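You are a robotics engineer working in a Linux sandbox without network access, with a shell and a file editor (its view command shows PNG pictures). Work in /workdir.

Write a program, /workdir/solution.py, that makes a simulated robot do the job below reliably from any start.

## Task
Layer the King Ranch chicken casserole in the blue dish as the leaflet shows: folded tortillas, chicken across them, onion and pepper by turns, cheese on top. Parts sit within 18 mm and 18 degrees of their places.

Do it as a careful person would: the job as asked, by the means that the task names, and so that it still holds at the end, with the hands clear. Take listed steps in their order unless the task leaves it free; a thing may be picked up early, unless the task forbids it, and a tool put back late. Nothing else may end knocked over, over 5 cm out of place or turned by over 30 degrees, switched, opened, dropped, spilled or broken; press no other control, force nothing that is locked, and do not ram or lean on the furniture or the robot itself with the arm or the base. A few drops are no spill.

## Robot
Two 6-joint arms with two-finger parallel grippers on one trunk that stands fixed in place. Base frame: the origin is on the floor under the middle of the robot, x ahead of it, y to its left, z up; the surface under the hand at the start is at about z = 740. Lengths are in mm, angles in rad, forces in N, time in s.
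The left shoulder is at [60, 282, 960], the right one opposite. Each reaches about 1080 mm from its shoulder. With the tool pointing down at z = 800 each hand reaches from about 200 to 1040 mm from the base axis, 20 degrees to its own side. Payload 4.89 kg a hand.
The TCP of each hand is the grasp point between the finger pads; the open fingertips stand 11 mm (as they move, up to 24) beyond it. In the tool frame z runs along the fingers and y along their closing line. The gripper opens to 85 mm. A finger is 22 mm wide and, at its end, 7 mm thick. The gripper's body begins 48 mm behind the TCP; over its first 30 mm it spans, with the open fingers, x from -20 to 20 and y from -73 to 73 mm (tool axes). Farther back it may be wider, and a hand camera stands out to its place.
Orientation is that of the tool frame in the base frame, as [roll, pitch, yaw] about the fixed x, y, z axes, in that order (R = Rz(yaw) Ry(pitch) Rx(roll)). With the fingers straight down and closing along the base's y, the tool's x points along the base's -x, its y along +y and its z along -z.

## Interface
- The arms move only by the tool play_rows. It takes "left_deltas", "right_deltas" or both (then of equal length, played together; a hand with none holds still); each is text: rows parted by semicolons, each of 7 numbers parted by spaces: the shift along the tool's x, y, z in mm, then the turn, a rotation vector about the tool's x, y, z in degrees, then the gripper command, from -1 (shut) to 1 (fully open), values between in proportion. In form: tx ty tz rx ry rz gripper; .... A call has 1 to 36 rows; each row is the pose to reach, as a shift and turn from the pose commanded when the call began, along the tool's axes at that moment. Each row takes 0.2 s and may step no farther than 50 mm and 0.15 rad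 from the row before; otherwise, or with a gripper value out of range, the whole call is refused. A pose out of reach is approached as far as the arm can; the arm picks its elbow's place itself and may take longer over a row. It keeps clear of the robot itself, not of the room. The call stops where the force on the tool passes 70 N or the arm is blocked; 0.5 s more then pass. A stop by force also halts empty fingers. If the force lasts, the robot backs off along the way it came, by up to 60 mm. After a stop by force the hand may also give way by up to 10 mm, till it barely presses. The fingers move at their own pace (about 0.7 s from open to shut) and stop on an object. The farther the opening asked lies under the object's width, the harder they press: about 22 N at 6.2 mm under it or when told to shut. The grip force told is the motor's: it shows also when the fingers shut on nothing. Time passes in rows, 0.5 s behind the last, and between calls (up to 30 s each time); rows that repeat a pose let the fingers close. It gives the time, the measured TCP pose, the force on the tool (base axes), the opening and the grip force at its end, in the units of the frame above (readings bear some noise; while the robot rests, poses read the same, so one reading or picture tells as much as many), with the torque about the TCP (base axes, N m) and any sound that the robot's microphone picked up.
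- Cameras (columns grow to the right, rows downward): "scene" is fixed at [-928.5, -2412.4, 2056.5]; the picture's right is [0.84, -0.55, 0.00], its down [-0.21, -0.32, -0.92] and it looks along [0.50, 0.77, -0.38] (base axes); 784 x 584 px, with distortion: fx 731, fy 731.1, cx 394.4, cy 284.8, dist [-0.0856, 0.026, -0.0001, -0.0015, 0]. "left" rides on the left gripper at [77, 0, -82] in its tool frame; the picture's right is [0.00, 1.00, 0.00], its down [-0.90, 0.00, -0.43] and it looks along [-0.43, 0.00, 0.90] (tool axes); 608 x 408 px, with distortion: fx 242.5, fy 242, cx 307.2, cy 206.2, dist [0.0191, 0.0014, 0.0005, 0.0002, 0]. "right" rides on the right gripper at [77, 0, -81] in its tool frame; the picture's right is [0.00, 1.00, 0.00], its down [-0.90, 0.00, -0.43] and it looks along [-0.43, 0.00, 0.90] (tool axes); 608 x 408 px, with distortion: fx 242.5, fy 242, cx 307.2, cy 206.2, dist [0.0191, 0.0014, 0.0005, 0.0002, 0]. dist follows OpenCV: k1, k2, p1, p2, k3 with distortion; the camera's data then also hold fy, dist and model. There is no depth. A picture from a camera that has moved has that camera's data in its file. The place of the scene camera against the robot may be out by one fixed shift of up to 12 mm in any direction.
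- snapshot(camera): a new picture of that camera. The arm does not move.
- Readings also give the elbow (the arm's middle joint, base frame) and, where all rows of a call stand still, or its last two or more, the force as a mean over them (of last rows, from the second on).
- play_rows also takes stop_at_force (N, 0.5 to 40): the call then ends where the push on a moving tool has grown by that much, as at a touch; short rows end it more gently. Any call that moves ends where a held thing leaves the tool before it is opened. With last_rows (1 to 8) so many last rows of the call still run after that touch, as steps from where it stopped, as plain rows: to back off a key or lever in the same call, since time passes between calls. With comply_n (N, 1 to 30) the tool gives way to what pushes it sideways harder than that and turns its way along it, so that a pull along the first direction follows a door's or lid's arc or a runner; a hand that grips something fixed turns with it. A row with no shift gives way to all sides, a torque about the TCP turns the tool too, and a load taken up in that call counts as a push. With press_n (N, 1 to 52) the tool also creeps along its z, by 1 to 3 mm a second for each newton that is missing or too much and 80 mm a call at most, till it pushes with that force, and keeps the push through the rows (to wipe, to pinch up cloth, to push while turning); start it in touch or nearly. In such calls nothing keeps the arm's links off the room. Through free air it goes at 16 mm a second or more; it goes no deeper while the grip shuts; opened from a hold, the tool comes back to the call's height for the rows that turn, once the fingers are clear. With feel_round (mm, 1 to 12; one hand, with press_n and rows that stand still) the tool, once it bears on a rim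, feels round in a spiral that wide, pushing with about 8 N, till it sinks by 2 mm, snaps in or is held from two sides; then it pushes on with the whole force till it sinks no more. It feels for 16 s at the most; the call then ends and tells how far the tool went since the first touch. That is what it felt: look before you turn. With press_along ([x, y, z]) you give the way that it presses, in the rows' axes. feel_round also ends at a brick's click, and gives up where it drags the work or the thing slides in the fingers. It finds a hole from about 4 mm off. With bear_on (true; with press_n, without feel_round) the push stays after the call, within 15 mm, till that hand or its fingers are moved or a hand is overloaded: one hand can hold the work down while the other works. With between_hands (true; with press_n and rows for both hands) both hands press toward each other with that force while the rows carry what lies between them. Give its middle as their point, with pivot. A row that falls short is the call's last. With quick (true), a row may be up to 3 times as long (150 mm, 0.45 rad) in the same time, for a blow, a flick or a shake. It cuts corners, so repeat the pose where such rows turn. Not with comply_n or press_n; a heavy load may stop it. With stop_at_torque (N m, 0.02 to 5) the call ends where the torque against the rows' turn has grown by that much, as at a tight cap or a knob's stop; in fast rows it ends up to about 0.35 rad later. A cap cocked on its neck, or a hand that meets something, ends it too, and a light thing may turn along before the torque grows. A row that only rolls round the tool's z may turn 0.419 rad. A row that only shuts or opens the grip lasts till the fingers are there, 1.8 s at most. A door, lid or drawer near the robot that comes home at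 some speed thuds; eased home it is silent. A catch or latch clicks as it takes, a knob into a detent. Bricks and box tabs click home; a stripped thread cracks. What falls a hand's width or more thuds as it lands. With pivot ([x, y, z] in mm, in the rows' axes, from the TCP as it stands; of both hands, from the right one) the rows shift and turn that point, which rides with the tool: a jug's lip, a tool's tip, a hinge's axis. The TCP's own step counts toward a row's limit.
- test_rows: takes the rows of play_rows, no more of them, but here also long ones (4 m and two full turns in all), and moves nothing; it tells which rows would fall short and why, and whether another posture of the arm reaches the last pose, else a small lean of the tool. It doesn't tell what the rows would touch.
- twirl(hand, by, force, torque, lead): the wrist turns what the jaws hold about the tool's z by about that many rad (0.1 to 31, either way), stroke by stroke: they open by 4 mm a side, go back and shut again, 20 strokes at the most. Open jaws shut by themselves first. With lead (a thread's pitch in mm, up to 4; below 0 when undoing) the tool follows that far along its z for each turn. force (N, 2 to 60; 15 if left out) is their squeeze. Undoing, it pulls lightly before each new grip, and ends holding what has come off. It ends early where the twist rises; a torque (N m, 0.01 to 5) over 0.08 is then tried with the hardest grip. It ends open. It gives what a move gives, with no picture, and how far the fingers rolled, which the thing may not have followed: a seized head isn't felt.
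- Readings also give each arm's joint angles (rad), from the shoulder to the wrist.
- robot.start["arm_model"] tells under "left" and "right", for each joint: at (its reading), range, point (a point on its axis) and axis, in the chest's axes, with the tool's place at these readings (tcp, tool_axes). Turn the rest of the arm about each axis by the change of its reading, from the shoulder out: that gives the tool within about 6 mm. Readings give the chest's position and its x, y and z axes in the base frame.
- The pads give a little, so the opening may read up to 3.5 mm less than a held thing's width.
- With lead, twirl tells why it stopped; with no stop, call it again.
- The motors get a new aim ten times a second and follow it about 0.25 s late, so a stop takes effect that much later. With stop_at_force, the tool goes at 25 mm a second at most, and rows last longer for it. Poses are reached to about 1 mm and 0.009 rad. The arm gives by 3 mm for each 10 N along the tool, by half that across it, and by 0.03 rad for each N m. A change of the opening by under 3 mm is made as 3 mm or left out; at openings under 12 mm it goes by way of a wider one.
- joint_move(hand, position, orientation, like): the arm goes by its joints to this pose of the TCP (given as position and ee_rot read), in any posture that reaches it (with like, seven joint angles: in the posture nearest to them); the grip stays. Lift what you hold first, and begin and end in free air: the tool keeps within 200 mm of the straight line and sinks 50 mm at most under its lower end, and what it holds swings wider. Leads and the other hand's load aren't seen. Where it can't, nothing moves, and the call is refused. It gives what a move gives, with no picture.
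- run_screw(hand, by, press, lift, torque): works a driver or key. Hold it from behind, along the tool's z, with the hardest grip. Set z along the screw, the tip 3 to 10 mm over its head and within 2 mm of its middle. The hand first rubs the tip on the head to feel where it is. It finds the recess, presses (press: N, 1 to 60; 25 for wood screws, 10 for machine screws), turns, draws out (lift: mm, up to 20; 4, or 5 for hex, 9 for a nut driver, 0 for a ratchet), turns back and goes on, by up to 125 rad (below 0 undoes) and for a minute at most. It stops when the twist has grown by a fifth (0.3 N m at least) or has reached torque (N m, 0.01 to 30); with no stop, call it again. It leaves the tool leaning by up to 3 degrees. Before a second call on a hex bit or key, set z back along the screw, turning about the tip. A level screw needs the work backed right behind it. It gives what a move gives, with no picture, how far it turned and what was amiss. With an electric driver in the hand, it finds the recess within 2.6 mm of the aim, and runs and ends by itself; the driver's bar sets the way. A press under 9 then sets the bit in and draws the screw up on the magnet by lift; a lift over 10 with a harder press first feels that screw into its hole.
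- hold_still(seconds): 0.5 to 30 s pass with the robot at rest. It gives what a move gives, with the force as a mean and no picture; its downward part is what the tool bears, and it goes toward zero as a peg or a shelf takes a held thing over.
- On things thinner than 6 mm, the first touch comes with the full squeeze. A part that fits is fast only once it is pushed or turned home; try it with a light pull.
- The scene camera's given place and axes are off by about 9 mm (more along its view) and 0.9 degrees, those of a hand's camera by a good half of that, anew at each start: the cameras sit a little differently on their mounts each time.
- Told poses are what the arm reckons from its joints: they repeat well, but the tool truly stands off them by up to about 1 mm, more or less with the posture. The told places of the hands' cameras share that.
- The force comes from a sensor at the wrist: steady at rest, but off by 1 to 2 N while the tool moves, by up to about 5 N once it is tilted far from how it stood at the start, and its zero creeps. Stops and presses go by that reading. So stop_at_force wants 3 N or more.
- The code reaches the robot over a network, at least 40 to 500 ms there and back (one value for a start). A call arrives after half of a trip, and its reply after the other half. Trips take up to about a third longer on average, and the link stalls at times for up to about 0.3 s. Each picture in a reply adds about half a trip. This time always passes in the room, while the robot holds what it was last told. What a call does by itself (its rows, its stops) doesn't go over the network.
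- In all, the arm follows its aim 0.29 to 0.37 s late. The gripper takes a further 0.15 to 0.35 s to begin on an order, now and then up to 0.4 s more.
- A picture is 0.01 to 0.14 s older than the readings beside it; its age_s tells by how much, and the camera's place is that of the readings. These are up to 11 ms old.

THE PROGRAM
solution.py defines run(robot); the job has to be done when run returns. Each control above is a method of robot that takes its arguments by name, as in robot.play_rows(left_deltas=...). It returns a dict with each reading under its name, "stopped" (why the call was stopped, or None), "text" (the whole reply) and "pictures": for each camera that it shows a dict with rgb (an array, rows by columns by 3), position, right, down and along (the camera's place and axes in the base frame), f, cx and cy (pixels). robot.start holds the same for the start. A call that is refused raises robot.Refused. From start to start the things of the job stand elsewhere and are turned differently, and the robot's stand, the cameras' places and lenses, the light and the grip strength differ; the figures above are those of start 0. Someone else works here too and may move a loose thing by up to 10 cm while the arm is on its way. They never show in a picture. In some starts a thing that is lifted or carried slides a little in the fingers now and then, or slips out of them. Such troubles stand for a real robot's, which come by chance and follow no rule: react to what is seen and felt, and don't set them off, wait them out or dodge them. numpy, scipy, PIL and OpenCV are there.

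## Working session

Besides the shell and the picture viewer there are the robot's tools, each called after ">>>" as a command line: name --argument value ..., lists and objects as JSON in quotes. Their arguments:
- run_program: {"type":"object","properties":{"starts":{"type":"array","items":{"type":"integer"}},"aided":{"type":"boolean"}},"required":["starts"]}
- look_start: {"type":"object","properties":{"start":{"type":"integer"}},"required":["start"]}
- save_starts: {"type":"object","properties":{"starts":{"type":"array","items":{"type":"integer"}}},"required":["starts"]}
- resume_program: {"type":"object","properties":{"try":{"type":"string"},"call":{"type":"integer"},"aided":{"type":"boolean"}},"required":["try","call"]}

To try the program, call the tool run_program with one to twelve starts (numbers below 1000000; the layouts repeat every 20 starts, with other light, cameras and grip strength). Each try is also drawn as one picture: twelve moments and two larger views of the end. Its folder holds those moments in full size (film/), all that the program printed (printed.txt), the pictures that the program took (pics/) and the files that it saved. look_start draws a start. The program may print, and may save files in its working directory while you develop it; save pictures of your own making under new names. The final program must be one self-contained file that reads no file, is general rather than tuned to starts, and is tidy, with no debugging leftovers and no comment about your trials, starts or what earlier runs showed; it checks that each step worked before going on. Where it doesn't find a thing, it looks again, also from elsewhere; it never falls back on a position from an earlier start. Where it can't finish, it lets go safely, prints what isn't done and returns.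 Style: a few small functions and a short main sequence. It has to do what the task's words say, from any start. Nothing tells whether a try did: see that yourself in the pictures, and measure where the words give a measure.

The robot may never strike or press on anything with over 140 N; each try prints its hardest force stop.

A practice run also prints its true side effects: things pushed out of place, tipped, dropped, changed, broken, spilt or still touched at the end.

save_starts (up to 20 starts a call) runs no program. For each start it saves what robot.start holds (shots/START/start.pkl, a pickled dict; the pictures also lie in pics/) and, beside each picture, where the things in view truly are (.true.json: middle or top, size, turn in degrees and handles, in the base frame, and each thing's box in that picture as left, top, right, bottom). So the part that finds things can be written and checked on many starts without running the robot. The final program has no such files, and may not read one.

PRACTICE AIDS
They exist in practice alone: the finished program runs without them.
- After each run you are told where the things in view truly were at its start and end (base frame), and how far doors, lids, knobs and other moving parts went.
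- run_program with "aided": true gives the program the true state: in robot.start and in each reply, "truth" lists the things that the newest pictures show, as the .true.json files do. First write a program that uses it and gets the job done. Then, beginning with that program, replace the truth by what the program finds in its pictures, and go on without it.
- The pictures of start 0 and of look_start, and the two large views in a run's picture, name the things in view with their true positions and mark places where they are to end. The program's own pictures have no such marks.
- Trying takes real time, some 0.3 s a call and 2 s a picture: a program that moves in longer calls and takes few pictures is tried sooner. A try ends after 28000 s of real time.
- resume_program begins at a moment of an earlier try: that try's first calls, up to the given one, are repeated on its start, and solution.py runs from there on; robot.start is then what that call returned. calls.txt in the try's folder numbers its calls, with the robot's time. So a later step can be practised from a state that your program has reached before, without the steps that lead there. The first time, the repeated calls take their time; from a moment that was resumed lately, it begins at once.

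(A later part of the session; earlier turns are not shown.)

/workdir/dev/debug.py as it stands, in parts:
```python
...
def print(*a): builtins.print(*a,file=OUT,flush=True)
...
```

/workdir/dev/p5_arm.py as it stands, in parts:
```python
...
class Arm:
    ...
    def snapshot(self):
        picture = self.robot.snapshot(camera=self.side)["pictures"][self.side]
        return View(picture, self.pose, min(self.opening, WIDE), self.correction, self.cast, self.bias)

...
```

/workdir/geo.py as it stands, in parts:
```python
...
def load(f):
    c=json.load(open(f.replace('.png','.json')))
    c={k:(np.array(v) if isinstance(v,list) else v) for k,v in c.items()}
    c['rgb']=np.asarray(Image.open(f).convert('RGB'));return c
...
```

>>> run_program --starts '[140,142,144,146,147,152,155,157,158,159]'

```text
start 140: the program ran to its end; ended at 1867 s after 721 calls; force stops 0; side effects: none; picture: runs/036_start140/film.png
truly, at the start (base frame, mm): folded tortilla middle [565.0, 295.0, 761.0], turned -90.0 degrees; folded tortilla middle [565.0, 375.0, 761.0], turned -90.0 degrees; folded tortilla middle [735.0, 295.0, 761.0], turned -90.0 degrees; folded tortilla middle [776.0, 383.0, 761.0], turned 89.0 degrees; chicken piece middle [437.0, -189.0, 749.0], turned 81.0 degrees; chicken piece middle [610.0, -186.0, 763.0], turned -90.0 degrees; chicken piece middle [690.0, -186.0, 763.0], turned -90.0 degrees; chicken piece middle [770.0, -186.0, 763.0], turned -90.0 degrees; half onion slice middle [532.0, -233.0, 761.0], turned 170.0 degrees; half onion slice middle [650.0, -298.0, 761.0], turned -90.0 degrees; half onion slice middle [840.0, -224.0, 757.0], turned 10.0 degrees; green pepper strip middle [564.0, 487.0, 758.0], turned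 -169.0 degrees; red pepper strip middle [793.0, 493.0, 757.0], turned -52.0 degrees; cheese slice middle [805.0, 185.0, 759.0], turned 30.0 degrees; cheese slice middle [763.0, 74.0, 759.0], turned 180.0 degrees; cheese slice middle [803.0, -53.0, 759.0], turned 107.0 degrees
truly, at the end (base frame, mm): folded tortilla middle [622.0, 157.0, 769.0], turned -99.0 degrees; folded tortilla middle [643.0, 282.0, 769.0], turned -100.0 degrees; folded tortilla middle [612.0, 99.0, 769.0], turned -100.0 degrees; folded tortilla middle [632.0, 221.0, 769.0], turned -100.0 degrees; chicken piece middle [735.0, -180.0, 763.0], turned 90.0 degrees; chicken piece middle [662.0, 369.0, 808.0], turned 92.0 degrees; chicken piece middle [673.0, 243.0, 785.0], turned -100.0 degrees; chicken piece middle [614.0, 132.0, 785.0], turned -91.0 degrees; half onion slice middle [532.0, -233.0, 761.0], turned 170.0 degrees; half onion slice middle [650.0, -298.0, 761.0], turned -90.0 degrees; half onion slice middle [840.0, -224.0, 757.0], turned 10.0 degrees; green pepper strip middle [564.0, 487.0, 758.0], turned -169.0 degrees; red pepper strip middle [793.0, 493.0, 757.0], turned -52.0 degrees; cheese slice middle [805.0, 185.0, 759.0], turned 30.0 degrees; cheese slice middle [763.0, 74.0, 759.0], turned 180.0 degrees; cheese slice middle [803.0, -53.0, 759.0], turned 107.0 degrees
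Not finished: no chicken could be brought to its place. Still to be laid: chicken, onion, green pepper, red pepper, cheese.

start 142: the program ran to its end; ended at 767 s after 361 calls; force stops 0; side effects: none; picture: runs/036_start142/film.png
truly, at the start (base frame, mm): folded tortilla middle [565.0, 245.0, 761.0], turned -90.0 degrees; folded tortilla middle [565.0, 325.0, 761.0], turned -90.0 degrees; folded tortilla middle [735.0, 245.0, 761.0], turned -90.0 degrees; folded tortilla middle [774.0, 399.0, 761.0], turned -177.0 degrees; chicken piece middle [493.0, -265.0, 763.0], turned -10.0 degrees; chicken piece middle [610.0, -236.0, 763.0], turned -90.0 degrees; chicken piece middle [690.0, -236.0, 763.0], turned -90.0 degrees; chicken piece middle [770.0, -236.0, 763.0], turned -90.0 degrees; half onion slice middle [462.0, -397.0, 756.0], turned -137.0 degrees; half onion slice middle [635.0, -375.0, 761.0], turned 69.0 degrees; half onion slice middle [826.0, -385.0, 761.0], turned -72.0 degrees; green pepper strip middle [531.0, 387.0, 761.0], turned 107.0 degrees; red pepper strip middle [650.0, 406.0, 761.0], turned -128.0 degrees; cheese slice middle [787.0, 141.0, 759.0], turned 83.0 degrees; cheese slice middle [806.0, 34.0, 759.0], turned -114.0 degrees; cheese slice middle [745.0, -111.0, 759.0], turned 126.0 degrees
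truly, at the end (base frame, mm): folded tortilla middle [580.0, -12.0, 769.0], turned -90.0 degrees; folded tortilla middle [581.0, 115.0, 769.0], turned -90.0 degrees; folded tortilla middle [581.0, -73.0, 769.0], turned -90.0 degrees; folded tortilla middle [580.0, 53.0, 769.0], turned -90.0 degrees; chicken piece middle [546.0, -43.0, 785.0], turned -90.0 degrees; chicken piece middle [545.0, 82.0, 785.0], turned -89.0 degrees; chicken piece middle [613.0, -42.0, 785.0], turned -90.0 degrees; chicken piece middle [615.0, 82.0, 785.0], turned -91.0 degrees; half onion slice middle [580.0, 19.0, 801.0], turned -90.0 degrees; half onion slice middle [579.0, -78.0, 801.0], turned -89.0 degrees; half onion slice middle [579.0, 117.0, 801.0], turned -89.0 degrees; green pepper strip middle [580.0, 68.0, 801.0], turned -90.0 degrees; red pepper strip middle [580.0, -28.0, 801.0], turned -90.0 degrees; cheese slice middle [580.0, 20.0, 813.0], turned 90.0 degrees; cheese slice middle [580.0, 109.0, 813.0], turned -90.0 degrees; cheese slice middle [579.0, -69.0, 813.0], turned 90.0 degrees

start 144: the program ran to its end; ended at 841 s after 359 calls; force stops 0; side effects: none; picture: runs/036_start144/film.png
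truly, at the start (base frame, mm): folded tortilla middle [675.0, 310.0, 761.0], turned 92.0 degrees; folded tortilla middle [665.0, 375.0, 761.0], turned -90.0 degrees; folded tortilla middle [835.0, 295.0, 761.0], turned -90.0 degrees; folded tortilla middle [835.0, 375.0, 761.0], turned -90.0 degrees; chicken piece middle [585.0, -153.0, 763.0], turned 158.0 degrees; chicken piece middle [710.0, -186.0, 763.0], turned -90.0 degrees; chicken piece middle [790.0, -186.0, 763.0], turned -90.0 degrees; chicken piece middle [883.0, -176.0, 763.0], turned -109.0 degrees; half onion slice middle [560.0, -342.0, 759.0], turned -68.0 degrees; half onion slice middle [806.0, -334.0, 761.0], turned 162.0 degrees; half onion slice middle [926.0, -292.0, 761.0], turned -71.0 degrees; green pepper strip middle [649.0, 474.0, 761.0], turned -58.0 degrees; red pepper strip middle [842.0, 496.0, 747.0], turned -106.0 degrees; cheese slice middle [865.0, 205.0, 759.0], turned -127.0 degrees; cheese slice middle [837.0, 63.0, 759.0], turned -126.0 degrees; cheese slice middle [845.0, -55.0, 759.0], turned -10.0 degrees
truly, at the end (base frame, mm): folded tortilla middle [679.0, 102.0, 769.0], turned -89.0 degrees; folded tortilla middle [680.0, 39.0, 769.0], turned -90.0 degrees; folded tortilla middle [680.0, 163.0, 769.0], turned -91.0 degrees; folded tortilla middle [681.0, -24.0, 769.0], turned -90.0 degrees; chicken piece middle [715.0, 132.0, 785.0], turned 90.0 degrees; chicken piece middle [716.0, 9.0, 785.0], turned -91.0 degrees; chicken piece middle [647.0, 8.0, 785.0], turned -90.0 degrees; chicken piece middle [647.0, 132.0, 785.0], turned -90.0 degrees; half onion slice middle [681.0, -30.0, 801.0], turned -89.0 degrees; half onion slice middle [680.0, 166.0, 801.0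], turned -90.0 degrees; half onion slice middle [681.0, 69.0, 801.0], turned -90.0 degrees; green pepper strip middle [680.0, 118.0, 801.0], turned -90.0 degrees; red pepper strip middle [680.0, 23.0, 801.0], turned -89.0 degrees; cheese slice middle [680.0, -18.0, 813.0], turned -90.0 degrees; cheese slice middle [680.0, 69.0, 813.0], turned -90.0 degrees; cheese slice middle [680.0, 158.0, 813.0], turned -90.0 degrees

start 146: the program ran to its end; ended at 1013 s after 414 calls; force stops 0; side effects: none; picture: runs/036_start146/film.png
truly, at the start (base frame, mm): folded tortilla middle [565.0, 195.0, 761.0], turned -90.0 degrees; folded tortilla middle [485.0, 273.0, 761.0], turned 83.0 degrees; folded tortilla middle [735.0, 195.0, 761.0], turned -90.0 degrees; folded tortilla middle [735.0, 275.0, 761.0], turned -90.0 degrees; chicken piece middle [506.0, -301.0, 763.0], turned 28.0 degrees; chicken piece middle [610.0, -286.0, 763.0], turned -90.0 degrees; chicken piece middle [690.0, -286.0, 763.0], turned -90.0 degrees; chicken piece middle [788.0, -324.0, 763.0], turned 152.0 degrees; half onion slice middle [466.0, -451.0, 758.0], turned 17.0 degrees; half onion slice middle [650.0, -398.0, 761.0], turned -90.0 degrees; half onion slice middle [832.0, -449.0, 758.0], turned -8.0 degrees; green pepper strip middle [482.0, 368.0, 761.0], turned 110.0 degrees; red pepper strip middle [700.0, 368.0, 761.0], turned 101.0 degrees; cheese slice middle [763.0, 98.0, 759.0], turned 139.0 degrees; cheese slice middle [819.0, -31.0, 759.0], turned -96.0 degrees; cheese slice middle [788.0, -124.0, 759.0], turned 8.0 degrees
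truly, at the end (base frame, mm): folded tortilla middle [580.0, -60.0, 769.0], turned -89.0 degrees; folded tortilla middle [578.0, 2.0, 769.0], turned -90.0 degrees; folded tortilla middle [581.0, 63.0, 769.0], turned -90.0 degrees; folded tortilla middle [580.0, -121.0, 769.0], turned -90.0 degrees; chicken piece middle [613.0, 34.0, 785.0], turned 89.0 degrees; chicken piece middle [545.0, -92.0, 785.0], turned -90.0 degrees; chicken piece middle [613.0, -93.0, 785.0], turned -87.0 degrees; chicken piece middle [545.0, 32.0, 785.0], turned 90.0 degrees; half onion slice middle [578.0, -28.0, 801.0], turned -90.0 degrees; half onion slice middle [580.0, -125.0, 801.0], turned -89.0 degrees; half onion slice middle [578.0, 67.0, 801.0], turned -90.0 degrees; green pepper strip middle [579.0, 18.0, 801.0], turned -90.0 degrees; red pepper strip middle [578.0, -80.0, 801.0], turned -90.0 degrees; cheese slice middle [580.0, -118.0, 813.0], turned 90.0 degrees; cheese slice middle [579.0, -30.0, 813.0], turned -90.0 degrees; cheese slice middle [579.0, 61.0, 813.0], turned 90.0 degrees

start 147: the program ran to its end; ended at 910 s after 435 calls; force stops 0; side effects: none; picture: runs/036_start147/film.png
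truly, at the start (base frame, mm): folded tortilla middle [494.0, 192.0, 757.0], turned 104.0 degrees; folded tortilla middle [615.0, 275.0, 761.0], turned -90.0 degrees; folded tortilla middle [785.0, 195.0, 761.0], turned -90.0 degrees; folded tortilla middle [785.0, 275.0, 761.0], turned -90.0 degrees; chicken piece middle [580.0, -286.0, 763.0], turned -90.0 degrees; chicken piece middle [660.0, -286.0, 763.0], turned -90.0 degrees; chicken piece middle [729.0, -270.0, 763.0], turned 91.0 degrees; chicken piece middle [854.0, -303.0, 763.0], turned 149.0 degrees; half onion slice middle [589.0, -456.0, 755.0], turned -67.0 degrees; half onion slice middle [700.0, -398.0, 761.0], turned -90.0 degrees; half onion slice middle [834.0, -395.0, 761.0], turned 83.0 degrees; green pepper strip middle [562.0, 342.0, 761.0], turned -68.0 degrees; red pepper strip middle [689.0, 356.0, 761.0], turned 125.0 degrees; cheese slice middle [813.0, 71.0, 759.0], turned -123.0 degrees; cheese slice middle [785.0, -24.0, 759.0], turned -159.0 degrees; cheese slice middle [836.0, -184.0, 759.0], turned 131.0 degrees
truly, at the end (base frame, mm): folded tortilla middle [627.0, -62.0, 769.0], turned -90.0 degrees; folded tortilla middle [631.0, -123.0, 769.0], turned -91.0 degrees; folded tortilla middle [630.0, 63.0, 769.0], turned -90.0 degrees; folded tortilla middle [631.0, 3.0, 769.0], turned -90.0 degrees; chicken piece middle [667.0, 33.0, 785.0], turned -89.0 degrees; chicken piece middle [665.0, -92.0, 785.0], turned -90.0 degrees; chicken piece middle [597.0, -92.0, 785.0], turned 90.0 degrees; chicken piece middle [596.0, 33.0, 785.0], turned 89.0 degrees; half onion slice middle [629.0, -30.0, 801.0], turned -90.0 degrees; half onion slice middle [630.0, -127.0, 801.0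], turned -89.0 degrees; half onion slice middle [630.0, 67.0, 801.0], turned -90.0 degrees; green pepper strip middle [631.0, 18.0, 801.0], turned -89.0 degrees; red pepper strip middle [627.0, -78.0, 801.0], turned -90.0 degrees; cheese slice middle [631.0, 58.0, 813.0], turned -90.0 degrees; cheese slice middle [631.0, -31.0, 813.0], turned -90.0 degrees; cheese slice middle [630.0, -118.0, 813.0], turned 90.0 degrees

start 152: the program ran to its end; ended at 866 s after 359 calls; force stops 0; side effects: none; picture: runs/036_start152/film.png
truly, at the start (base frame, mm): folded tortilla middle [615.0, 195.0, 761.0], turned -90.0 degrees; folded tortilla middle [615.0, 275.0, 761.0], turned -90.0 degrees; folded tortilla middle [785.0, 195.0, 761.0], turned -90.0 degrees; folded tortilla middle [865.0, 341.0, 761.0], turned 15.0 degrees; chicken piece middle [541.0, -292.0, 763.0], turned -150.0 degrees; chicken piece middle [660.0, -286.0, 763.0], turned -90.0 degrees; chicken piece middle [740.0, -286.0, 763.0], turned -90.0 degrees; chicken piece middle [842.0, -287.0, 763.0], turned -46.0 degrees; half onion slice middle [565.0, -433.0, 761.0], turned 156.0 degrees; half onion slice middle [739.0, -454.0, 757.0], turned -11.0 degrees; half onion slice middle [834.0, -449.0, 759.0], turned 47.0 degrees; green pepper strip middle [590.0, 374.0, 761.0], turned -67.0 degrees; red pepper strip middle [727.0, 392.0, 757.0], turned -117.0 degrees; cheese slice middle [835.0, 78.0, 759.0], turned -90.0 degrees; cheese slice middle [843.0, -5.0, 759.0], turned -10.0 degrees; cheese slice middle [859.0, -95.0, 759.0], turned -8.0 degrees
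truly, at the end (base frame, mm): folded tortilla middle [631.0, -63.0, 769.0], turned -90.0 degrees; folded tortilla middle [630.0, 3.0, 769.0], turned -90.0 degrees; folded tortilla middle [630.0, -121.0, 769.0], turned -90.0 degrees; folded tortilla middle [631.0, 63.0, 769.0], turned -90.0 degrees; chicken piece middle [662.0, 33.0, 785.0], turned -91.0 degrees; chicken piece middle [663.0, -92.0, 785.0], turned -91.0 degrees; chicken piece middle [594.0, -93.0, 785.0], turned -90.0 degrees; chicken piece middle [596.0, 30.0, 785.0], turned -89.0 degrees; half onion slice middle [628.0, 65.0, 801.0], turned -91.0 degrees; half onion slice middle [630.0, -30.0, 801.0], turned -90.0 degrees; half onion slice middle [628.0, -130.0, 801.0], turned -91.0 degrees; green pepper strip middle [631.0, 18.0, 801.0], turned -90.0 degrees; red pepper strip middle [630.0, -78.0, 801.0], turned -92.0 degrees; cheese slice middle [631.0, -30.0, 813.0], turned -90.0 degrees; cheese slice middle [629.0, 56.0, 813.0], turned -90.0 degrees; cheese slice middle [627.0, -119.0, 813.0], turned -90.0 degrees

start 155: the program ran to its end; ended at 822 s after 383 calls; force stops 0; side effects: none; picture: runs/036_start155/film.png
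truly, at the start (base frame, mm): folded tortilla middle [565.0, 245.0, 761.0], turned -90.0 degrees; folded tortilla middle [565.0, 325.0, 761.0], turned -90.0 degrees; folded tortilla middle [735.0, 245.0, 761.0], turned -90.0 degrees; folded tortilla middle [735.0, 325.0, 761.0], turned -90.0 degrees; chicken piece middle [492.0, -264.0, 763.0], turned -179.0 degrees; chicken piece middle [610.0, -236.0, 763.0], turned -90.0 degrees; chicken piece middle [690.0, -236.0, 763.0], turned -90.0 degrees; chicken piece middle [781.0, -211.0, 763.0], turned -123.0 degrees; half onion slice middle [507.0, -379.0, 761.0], turned -47.0 degrees; half onion slice middle [642.0, -379.0, 761.0], turned -173.0 degrees; half onion slice middle [768.0, -348.0, 761.0], turned -90.0 degrees; green pepper strip middle [516.0, 435.0, 758.0], turned 17.0 degrees; red pepper strip middle [768.0, 424.0, 759.0], turned 50.0 degrees; cheese slice middle [732.0, 149.0, 759.0], turned -41.0 degrees; cheese slice middle [785.0, 34.0, 759.0], turned 32.0 degrees; cheese slice middle [739.0, -75.0, 759.0], turned -99.0 degrees
truly, at the end (base frame, mm): folded tortilla middle [581.0, -11.0, 769.0], turned -90.0 degrees; folded tortilla middle [581.0, 113.0, 769.0], turned -90.0 degrees; folded tortilla middle [580.0, -74.0, 769.0], turned -89.0 degrees; folded tortilla middle [580.0, 53.0, 769.0], turned -90.0 degrees; chicken piece middle [546.0, -42.0, 785.0], turned -90.0 degrees; chicken piece middle [614.0, -42.0, 785.0], turned -90.0 degrees; chicken piece middle [614.0, 82.0, 785.0], turned -90.0 degrees; chicken piece middle [545.0, 82.0, 785.0], turned -90.0 degrees; half onion slice middle [580.0, -78.0, 801.0], turned -90.0 degrees; half onion slice middle [579.0, 115.0, 801.0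], turned -90.0 degrees; half onion slice middle [580.0, 18.0, 801.0], turned -90.0 degrees; green pepper strip middle [579.0, 71.0, 801.0], turned -91.0 degrees; red pepper strip middle [578.0, -27.0, 801.0], turned -89.0 degrees; cheese slice middle [580.0, -69.0, 813.0], turned -91.0 degrees; cheese slice middle [580.0, 109.0, 813.0], turned 90.0 degrees; cheese slice middle [580.0, 19.0, 813.0], turned -90.0 degrees

start 157: the program ran to its end; ended at 1349 s after 532 calls; force stops 0; side effects: none; picture: runs/036_start157/film.png
truly, at the start (base frame, mm): folded tortilla middle [565.0, 345.0, 761.0], turned -90.0 degrees; folded tortilla middle [565.0, 425.0, 761.0], turned -90.0 degrees; folded tortilla middle [735.0, 345.0, 761.0], turned -90.0 degrees; folded tortilla middle [769.0, 527.0, 761.0], turned -2.0 degrees; chicken piece middle [530.0, -136.0, 763.0], turned -90.0 degrees; chicken piece middle [610.0, -136.0, 763.0], turned -90.0 degrees; chicken piece middle [690.0, -136.0, 763.0], turned -90.0 degrees; chicken piece middle [770.0, -136.0, 763.0], turned -90.0 degrees; half onion slice middle [448.0, -223.0, 754.0], turned 155.0 degrees; half onion slice middle [645.0, -268.0, 761.0], turned 145.0 degrees; half onion slice middle [824.0, -265.0, 761.0], turned -104.0 degrees; green pepper strip middle [539.0, 522.0, 761.0], turned -36.0 degrees; red pepper strip middle [667.0, 521.0, 761.0], turned 153.0 degrees; cheese slice middle [796.0, 255.0, 759.0], turned 176.0 degrees; cheese slice middle [785.0, 120.0, 759.0], turned -90.0 degrees; cheese slice middle [817.0, 13.0, 759.0], turned 103.0 degrees
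truly, at the end (base frame, mm): folded tortilla middle [580.0, 87.0, 769.0], turned -91.0 degrees; folded tortilla middle [580.0, 214.0, 769.0], turned -91.0 degrees; folded tortilla middle [580.0, 27.0, 769.0], turned -90.0 degrees; folded tortilla middle [579.0, 153.0, 769.0], turned -90.0 degrees; chicken piece middle [545.0, 57.0, 785.0], turned -90.0 degrees; chicken piece middle [614.0, 58.0, 785.0], turned -89.0 degrees; chicken piece middle [614.0, 182.0, 785.0], turned -90.0 degrees; chicken piece middle [545.0, 182.0, 785.0], turned -90.0 degrees; half onion slice middle [579.0, 120.0, 801.0], turned -90.0 degrees; half onion slice middle [578.0, 217.0, 801.0], turned -91.0 degrees; half onion slice middle [582.0, 22.0, 801.0], turned -90.0 degrees; green pepper strip middle [579.0, 167.0, 801.0], turned -90.0 degrees; red pepper strip middle [578.0, 72.0, 801.0], turned -90.0 degrees; cheese slice middle [577.0, 122.0, 813.0], turned -90.0 degrees; cheese slice middle [579.0, 32.0, 813.0], turned -90.0 degrees; cheese slice middle [579.0, 208.0, 813.0], turned -90.0 degrees

start 158: the program ran to its end; ended at 755 s after 359 calls; force stops 0; side effects: none; picture: runs/036_start158/film.png
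truly, at the start (base frame, mm): folded tortilla middle [615.0, 295.0, 761.0], turned -90.0 degrees; folded tortilla middle [615.0, 375.0, 761.0], turned -90.0 degrees; folded tortilla middle [785.0, 295.0, 761.0], turned -90.0 degrees; folded tortilla middle [849.0, 464.0, 761.0], turned -128.0 degrees; chicken piece middle [580.0, -186.0, 763.0], turned -90.0 degrees; chicken piece middle [660.0, -186.0, 763.0], turned -90.0 degrees; chicken piece middle [740.0, -186.0, 763.0], turned -90.0 degrees; chicken piece middle [892.0, -208.0, 761.0], turned -166.0 degrees; half onion slice middle [502.0, -338.0, 756.0], turned -120.0 degrees; half onion slice middle [696.0, -352.0, 757.0], turned -49.0 degrees; half onion slice middle [810.0, -343.0, 760.0], turned -174.0 degrees; green pepper strip middle [566.0, 439.0, 761.0], turned -75.0 degrees; red pepper strip middle [663.0, 475.0, 761.0], turned 25.0 degrees; cheese slice middle [785.0, 184.0, 759.0], turned 90.0 degrees; cheese slice middle [795.0, 84.0, 759.0], turned 38.0 degrees; cheese slice middle [861.0, -55.0, 759.0], turned 105.0 degrees
truly, at the end (base frame, mm): folded tortilla middle [628.0, 38.0, 769.0], turned -90.0 degrees; folded tortilla middle [628.0, 164.0, 769.0], turned -90.0 degrees; folded tortilla middle [630.0, 102.0, 769.0], turned -90.0 degrees; folded tortilla middle [629.0, -22.0, 769.0], turned -90.0 degrees; chicken piece middle [664.0, 133.0, 785.0], turned -89.0 degrees; chicken piece middle [664.0, 8.0, 785.0], turned -90.0 degrees; chicken piece middle [595.0, 132.0, 785.0], turned -90.0 degrees; chicken piece middle [595.0, 10.0, 785.0], turned -89.0 degrees; half onion slice middle [631.0, 169.0, 801.0], turned -90.0 degrees; half onion slice middle [630.0, 72.0, 801.0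], turned -90.0 degrees; half onion slice middle [631.0, -26.0, 801.0], turned -89.0 degrees; green pepper strip middle [629.0, 118.0, 801.0], turned -90.0 degrees; red pepper strip middle [630.0, 24.0, 801.0], turned -91.0 degrees; cheese slice middle [629.0, 70.0, 813.0], turned 90.0 degrees; cheese slice middle [630.0, -16.0, 813.0], turned 90.0 degrees; cheese slice middle [630.0, 157.0, 813.0], turned 90.0 degrees

start 159: the program ran to its end; ended at 1506 s after 531 calls; force stops 0; side effects: none; picture: runs/036_start159/film.png
truly, at the start (base frame, mm): folded tortilla middle [615.0, 195.0, 761.0], turned -90.0 degrees; folded tortilla middle [615.0, 275.0, 761.0], turned -90.0 degrees; folded tortilla middle [820.0, 173.0, 761.0], turned -100.0 degrees; folded tortilla middle [785.0, 275.0, 761.0], turned -90.0 degrees; chicken piece middle [537.0, -285.0, 763.0], turned -107.0 degrees; chicken piece middle [660.0, -286.0, 763.0], turned -90.0 degrees; chicken piece middle [740.0, -286.0, 763.0], turned -90.0 degrees; chicken piece middle [820.0, -286.0, 763.0], turned -90.0 degrees; half onion slice middle [551.0, -441.0, 761.0], turned 46.0 degrees; half onion slice middle [665.0, -413.0, 761.0], turned -166.0 degrees; half onion slice middle [793.0, -399.0, 761.0], turned 81.0 degrees; green pepper strip middle [575.0, 377.0, 761.0], turned -104.0 degrees; red pepper strip middle [759.0, 377.0, 761.0], turned -9.0 degrees; cheese slice middle [770.0, 39.0, 759.0], turned -96.0 degrees; cheese slice middle [793.0, -56.0, 759.0], turned 154.0 degrees; cheese slice middle [873.0, -165.0, 759.0], turned -95.0 degrees
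truly, at the end (base frame, mm): folded tortilla middle [631.0, -61.0, 769.0], turned -90.0 degrees; folded tortilla middle [630.0, -123.0, 769.0], turned -90.0 degrees; folded tortilla middle [631.0, 4.0, 769.0], turned -89.0 degrees; folded tortilla middle [630.0, 65.0, 769.0], turned -90.0 degrees; chicken piece middle [664.0, 33.0, 785.0], turned -91.0 degrees; chicken piece middle [596.0, -93.0, 785.0], turned -90.0 degrees; chicken piece middle [663.0, -92.0, 785.0], turned -90.0 degrees; chicken piece middle [595.0, 33.0, 785.0], turned -90.0 degrees; half onion slice middle [628.0, -130.0, 801.0], turned -90.0 degrees; half onion slice middle [629.0, -32.0, 801.0], turned -90.0 degrees; half onion slice middle [629.0, 67.0, 801.0], turned -91.0 degrees; green pepper strip middle [631.0, 19.0, 801.0], turned -89.0 degrees; red pepper strip middle [629.0, -79.0, 801.0], turned -90.0 degrees; cheese slice middle [705.0, 19.0, 799.0], turned -90.0 degrees; cheese slice middle [629.0, -119.0, 813.0], turned 89.0 degrees; cheese slice middle [629.0, 58.0, 813.0], turned -89.0 degrees
Not finished: no cheese could be brought to its place. Still to be laid: cheese.
```

View /workdir/runs/036_start140/film.png

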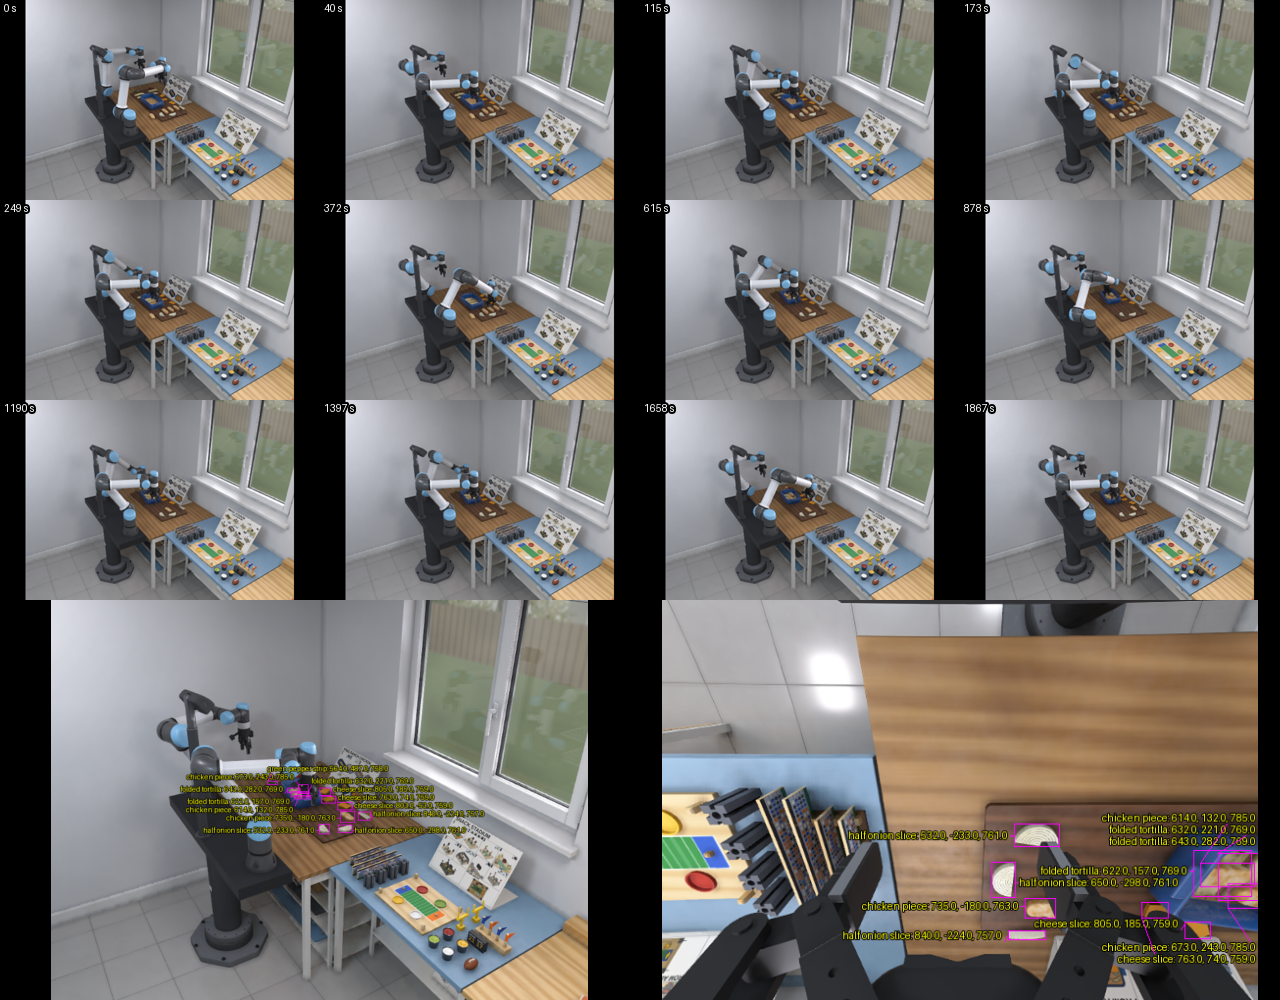

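```bash
cd /workdir/runs/036_start140; python - <<'EOF'
import json,glob,re,numpy as np
from PIL import Image, ImageDraw
C=[l.split() for l in open('calls.txt')]
fs=sorted(glob.glob('pics/*_right.png')+glob.glob('pics/*_left.png'))
sel=[f for f in fs if 136<=int(f[5:8])<=200]
for f in sel:
    j=json.load(open(f[:-4]+'.json'));print(f[5:-4],np.round(j['position']).astype(int).tolist(),end='; ')
W=Image.new('RGB',(304*6,204*((len(sel)+5)//6)))
for i,f in enumerate(sel):
    im=Image.open(f).convert('RGB').rotate(180).resize((304,204));ImageDraw.Draw(im).text((5,5),f[5:-4],fill=(255,0,0));W.paste(im,(304*(i%6),204*(i//6)))
W.save('/tmp/m.png')
EOF
```

```text
137_left [494, 296, 1132]; 140_left [529, 127, 997]; 142_left [529, 17, 998]; 144_left [430, 74, 1033]; 146_left [509, 72, 1082]; 149_left [594, 340, 952]; 151_left [594, 220, 953]; 153_left [525, 280, 952]; 155_left [569, 282, 898]; 161_left [517, 50, 952]; 166_left [528, 127, 997]; 169_left [530, 17, 998]; 172_right [656, -128, 954]; 174_right [655, -247, 956]; 176_right [586, -187, 955]; 179_right [690, -265, 897]; 184_right [605, 55, 948]; 190_right [531, 124, 996]; 192_right [531, 12, 997]; 194_right [575, -128, 955]; 196_right [576, -249, 954]; 198_right [507, -188, 954]; 
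```

View /tmp/m.png

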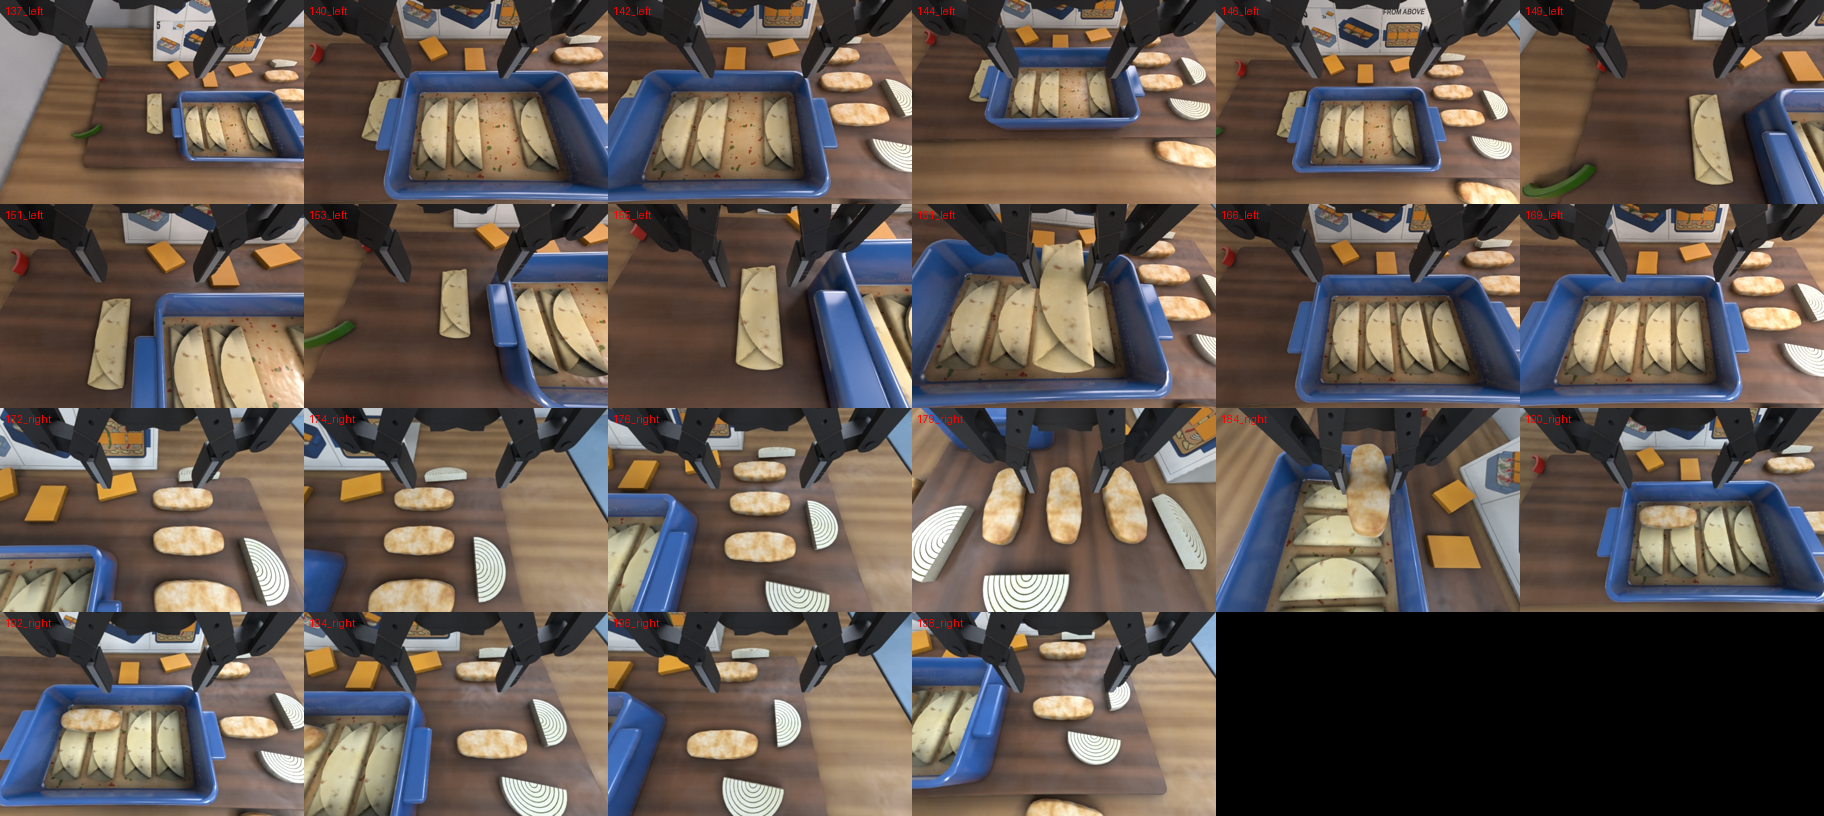

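```bash
cd /workdir/runs/036_start140; cat > /tmp/mont.py <<'EOF'
import json,glob,re,sys,numpy as np
from PIL import Image, ImageDraw
a,b=int(sys.argv[1]),int(sys.argv[2])
fs=sorted(glob.glob('pics/*_right.png')+glob.glob('pics/*_left.png'))
sel=[f for f in fs if a<=int(f[5:8])<=b]
for f in sel:
    j=json.load(open(f[:-4]+'.json'));print(f[5:9]+f[9],*np.round(j['position']).astype(int).tolist(),end='; ')
W=Image.new('RGB',(304*6,204*((len(sel)+5)//6)))
for i,f in enumerate(sel):
    im=Image.open(f).convert('RGB').rotate(180).resize((304,204));ImageDraw.Draw(im).text((5,5),f[5:-4],fill=(255,0,0));W.paste(im,(304*(i%6),204*(i//6)))
W.save('/tmp/m.png')
EOF
python /tmp/mont.py 199 264; echo; sed -n 198,232p calls.txt | awk '{printf "%s:%s%s ",$1,$2,substr($4,1,1)}'
```

```text
201_r 609 -268 897; 206_r 547 55 945; 212_r 532 123 997; 214_r 531 13 996; 216_r 736 -129 955; 218_r 736 -247 955; 220_r 666 -189 956; 222_r 770 -264 899; 228_r 614 -70 948; 233_r 531 124 996; 235_r 531 14 996; 238_r 404 -133 942; 240_r 403 -254 942; 242_r 334 -194 943; 244_r 413 -284 888; 249_r 546 -91 951; 254_r 659 -278 948; 260_r 531 123 996; 262_r 532 13 996; 264_r 431 67 1031; 
198:484.3p 199:484.5s 200:486.9p 201:487.1s 202:491.6p 203:491.9s 204:494.2p 205:494.5s 206:496.9p 207:497.1s 208:503.5p 209:503.8s 210:507.6p 211:509.9p 212:512.0p 213:515.1p 214:515.3s 215:516.9p 216:518.1p 217:520.9p 218:521.2s 219:526.9p 220:528.2p 221:529.8p 222:532.1p 223:536.9p 224:537.1s 225:539.5p 226:539.8s 227:542.1p 228:542.4s 229:544.7p 230:545.0s 231:579.3p 232:583.2p 
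```

View /tmp/m.png

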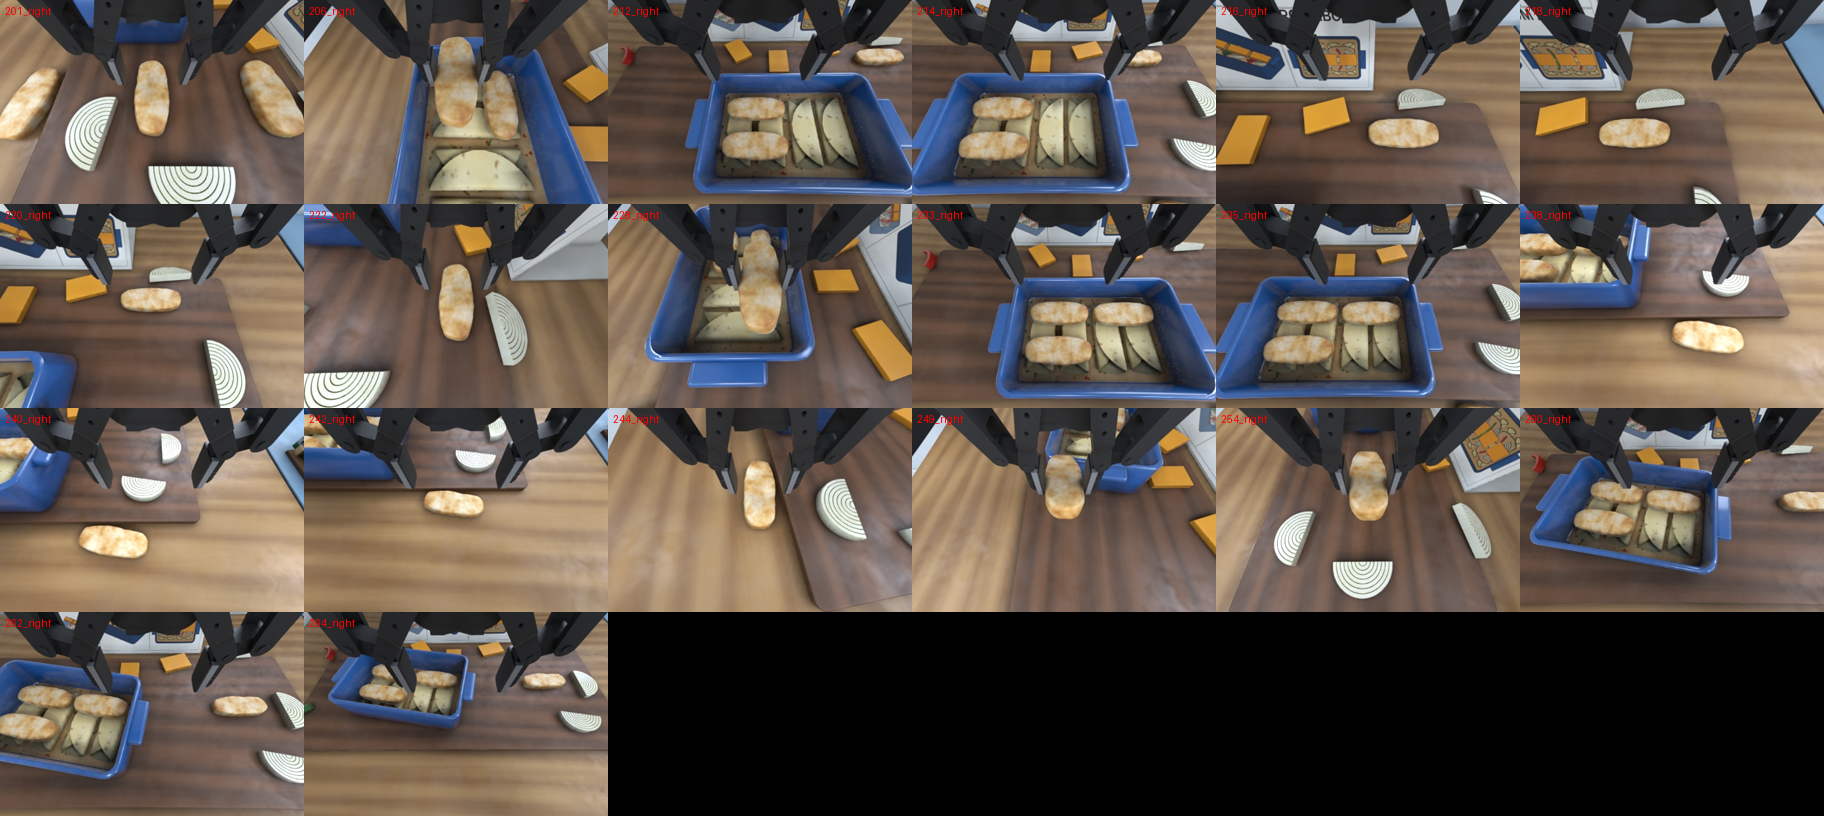

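```bash
cd /workdir/runs/036_start140; sed -n 250,275p calls.txt | awk '{printf "%s:%s%s ",$1,$2,substr($4,1,1)}'; echo; ls pics | grep png | awk -F_ '{print $1}' | tr '\n' ' ' | cut -c1-420; echo; grep -n snapshot calls.txt | awk -F: '{printf "%s ",$1}' | cut -c1-420; echo; cat pics/244_right.json | cut -c1-700; python - <<'EOF'
from PIL import Image
W=Image.new('RGB',(1216,408))
for i,n in enumerate((244,249)): W.paste(Image.open('pics/%d_right.png'%n).rotate(180),(608*i,0))
W.save('/tmp/m.png')
EOF
```

```text
250:623.7s 251:626.1p 252:626.3s 253:628.7p 254:629.0s 255:631.3p 256:631.6s 257:653.8p 258:654.0s 259:656.5p 260:656.7s 261:659.1p 262:659.3s 263:666.0p 264:666.2s 265:670.1p 266:672.4p 267:673.8p 268:677.1p 269:677.3s 270:682.5p 271:684.0p 272:686.1p 273:691.1p 274:691.4s 275:693.7p 
000 000 000 004 006 009 012 014 017 019 022 026 029 032 034 037 039 042 045 047 049 052 058 065 067 070 072 074 077 083 089 091 094 096 098 100 107 113 115 117 119 122 124 126 128 131 133 135 137 140 142 144 146 149 151 153 155 161 166 169 172 174 176 179 184 190 192 194 196 198 201 206 212 214 216 218 220 222 228 233 235 238 240 242 244 249 254 260 262 264 266 270 272 274 276 282 288 290 292 294 297 299 301 303 308 

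3 5 7 9 11 13 15 17 20 22 24 26 28 30 32 34 36 38 40 45 50 52 54 56 58 60 65 70 72 74 76 78 80 85 90 92 94 96 98 100 102 104 106 108 110 112 114 116 118 120 122 124 126 128 133 138 140 143 145 147 149 154 159 161 163 165 167 169 174 179 181 183 185 187 189 194 199 201 203 205 207 209 214 218 224 226 228 230 233 235 237 239 245 250 252 254 256 258 260 262 264 269 274 276 278 280 282 284 290 292 294 296 302 304 306 308

{"position": [412.7, -283.8, 887.7], "right": [-0.9848, 0.1589, -0.0699], "down": [0.1136, 0.8943, 0.4328], "along": [0.1313, 0.4183, -0.8988], "f": 242.5, "cx": 307.2, "cy": 206.2, "fy": 242.0, "dist": [0.0191, 0.0014, 0.0005, 0.0002, 0], "model": "radial", "age_s": 0.115}
```

View /tmp/m.png

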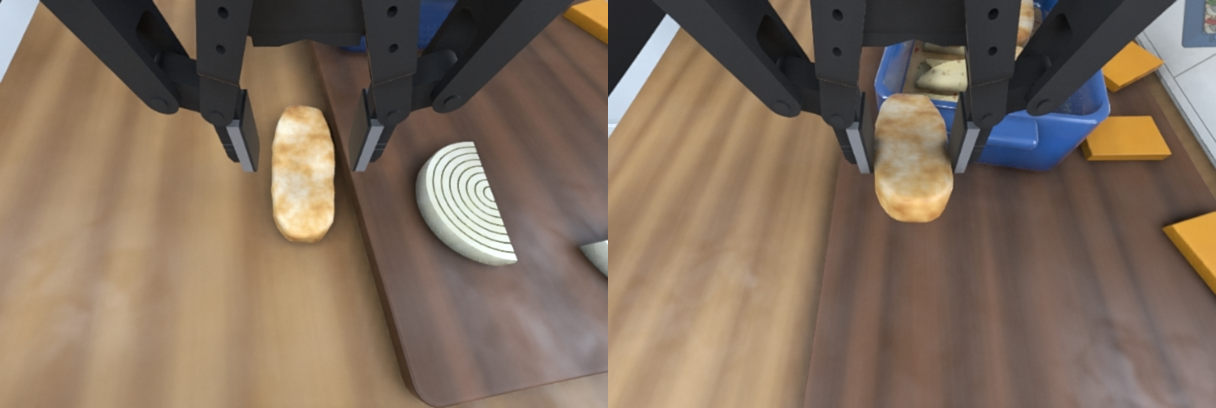

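```bash
cd /workdir; cat > solution.py <<'EOF'
import numpy as np
def show(o):
    print(o['time_s'],np.round(o['right_position'],1),np.round(np.degrees(o['right_ee_rot']),1),o['right_wrist_force'],o['right_torque'],o['right_gripper_width'],o['right_gripper_force'],o.get('stopped'))
def run(robot):
    show(robot.start)
    o=robot.snapshot(camera='right')
    print([ (t['name'],t['centre'],t['yaw'],t['tilt'],t['foot_top_z']) for t in o['truth'] if 'chicken' in t['name'] or 'dish' in t['name']])
EOF
```

```text
(no output)
```

>>> resume_program --try "036_start140" --call 267 --aided true

```text
start 140: the program ran to its end; ended at 674 s after 1 calls; force stops 0; side effects: kr chicken3 is still touched; picture: runs/037_start140/film.png
truly, at the start (base frame, mm): folded tortilla middle [565.0, 295.0, 761.0], turned -90.0 degrees; folded tortilla middle [565.0, 375.0, 761.0], turned -90.0 degrees; folded tortilla middle [735.0, 295.0, 761.0], turned -90.0 degrees; folded tortilla middle [776.0, 383.0, 761.0], turned 89.0 degrees; chicken piece middle [437.0, -189.0, 749.0], turned 81.0 degrees; chicken piece middle [610.0, -186.0, 763.0], turned -90.0 degrees; chicken piece middle [690.0, -186.0, 763.0], turned -90.0 degrees; chicken piece middle [770.0, -186.0, 763.0], turned -90.0 degrees; half onion slice middle [532.0, -233.0, 761.0], turned 170.0 degrees; half onion slice middle [650.0, -298.0, 761.0], turned -90.0 degrees; half onion slice middle [840.0, -224.0, 757.0], turned 10.0 degrees; green pepper strip middle [564.0, 487.0, 758.0], turned -169.0 degrees; red pepper strip middle [793.0, 493.0, 757.0], turned -52.0 degrees; cheese slice middle [805.0, 185.0, 759.0], turned 30.0 degrees; cheese slice middle [763.0, 74.0, 759.0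], turned 180.0 degrees; cheese slice middle [803.0, -53.0, 759.0], turned 107.0 degrees
truly, at the end (base frame, mm): folded tortilla middle [622.0, 157.0, 769.0], turned -99.0 degrees; folded tortilla middle [643.0, 282.0, 769.0], turned -100.0 degrees; folded tortilla middle [612.0, 99.0, 769.0], turned -100.0 degrees; folded tortilla middle [632.0, 221.0, 769.0], turned -100.0 degrees; chicken piece middle [660.0, -183.0, 763.0], turned 91.0 degrees; chicken piece middle [604.0, 255.0, 785.0], turned -100.0 degrees; chicken piece middle [673.0, 243.0, 785.0], turned -100.0 degrees; chicken piece middle [779.0, 338.0, 787.0], turned -89.0 degrees; half onion slice middle [532.0, -233.0, 761.0], turned 170.0 degrees; half onion slice middle [650.0, -298.0, 761.0], turned -90.0 degrees; half onion slice middle [840.0, -224.0, 757.0], turned 10.0 degrees; green pepper strip middle [564.0, 487.0, 758.0], turned -169.0 degrees; red pepper strip middle [793.0, 493.0, 757.0], turned -52.0 degrees; cheese slice middle [805.0, 185.0, 759.0], turned 30.0 degrees; cheese slice middle [763.0, 74.0, 759.0], turned 180.0 degrees; cheese slice middle [803.0, -53.0, 759.0], turned 107.0 degrees
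673.8 [ 350.4 -389.5 1072. ] [-179.9   -0.2  180. ] [0.5, 0.6, -0.3] [-0.07, 0.06, -0.01] 85.2 0.1 None
[('chicken piece', [660.0, -183.0, 763.0], 91.0, 0, [754.0, 772.0]), ('chicken piece', [604.0, 255.0, 785.0], -100.0, 0, [776.0, 794.0]), ('chicken piece', [673.0, 243.0, 785.0], -100.0, 0, [776.0, 794.0]), ('chicken piece', [779.0, 338.0, 787.0], -89.0, 0, [778.0, 796.0])]
```

```bash
cd /workdir/runs/036_start140; python - <<'EOF'
import glob
P=[int(f[5:8]) for f in sorted(glob.glob('pics/*.png'))][3:]
C=[l.split() for l in open('calls.txt')];S=[c for c in C if c[3]=='snapshot']
for p,s in zip(P,S):
    if 233<=p<=262: print(p,s[:2],end='; ')
print(len(P),len(S))
print([(c[0],c[1],c[3][0]) for c in C[205:226]])
EOF
```

```text
233 ['199', '484.5']; 235 ['201', '487.1']; 238 ['203', '491.9']; 240 ['205', '494.5']; 242 ['207', '497.1']; 244 ['209', '503.8']; 249 ['214', '515.3']; 254 ['218', '521.2']; 260 ['224', '537.1']; 262 ['226', '539.8']; 253 253
[('206', '496.9', 'p'), ('207', '497.1', 's'), ('208', '503.5', 'p'), ('209', '503.8', 's'), ('210', '507.6', 'p'), ('211', '509.9', 'p'), ('212', '512.0', 'p'), ('213', '515.1', 'p'), ('214', '515.3', 's'), ('215', '516.9', 'p'), ('216', '518.1', 'p'), ('217', '520.9', 'p'), ('218', '521.2', 's'), ('219', '526.9', 'p'), ('220', '528.2', 'p'), ('221', '529.8', 'p'), ('222', '532.1', 'p'), ('223', '536.9', 'p'), ('224', '537.1', 's'), ('225', '539.5', 'p'), ('226', '539.8', 's')]
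```

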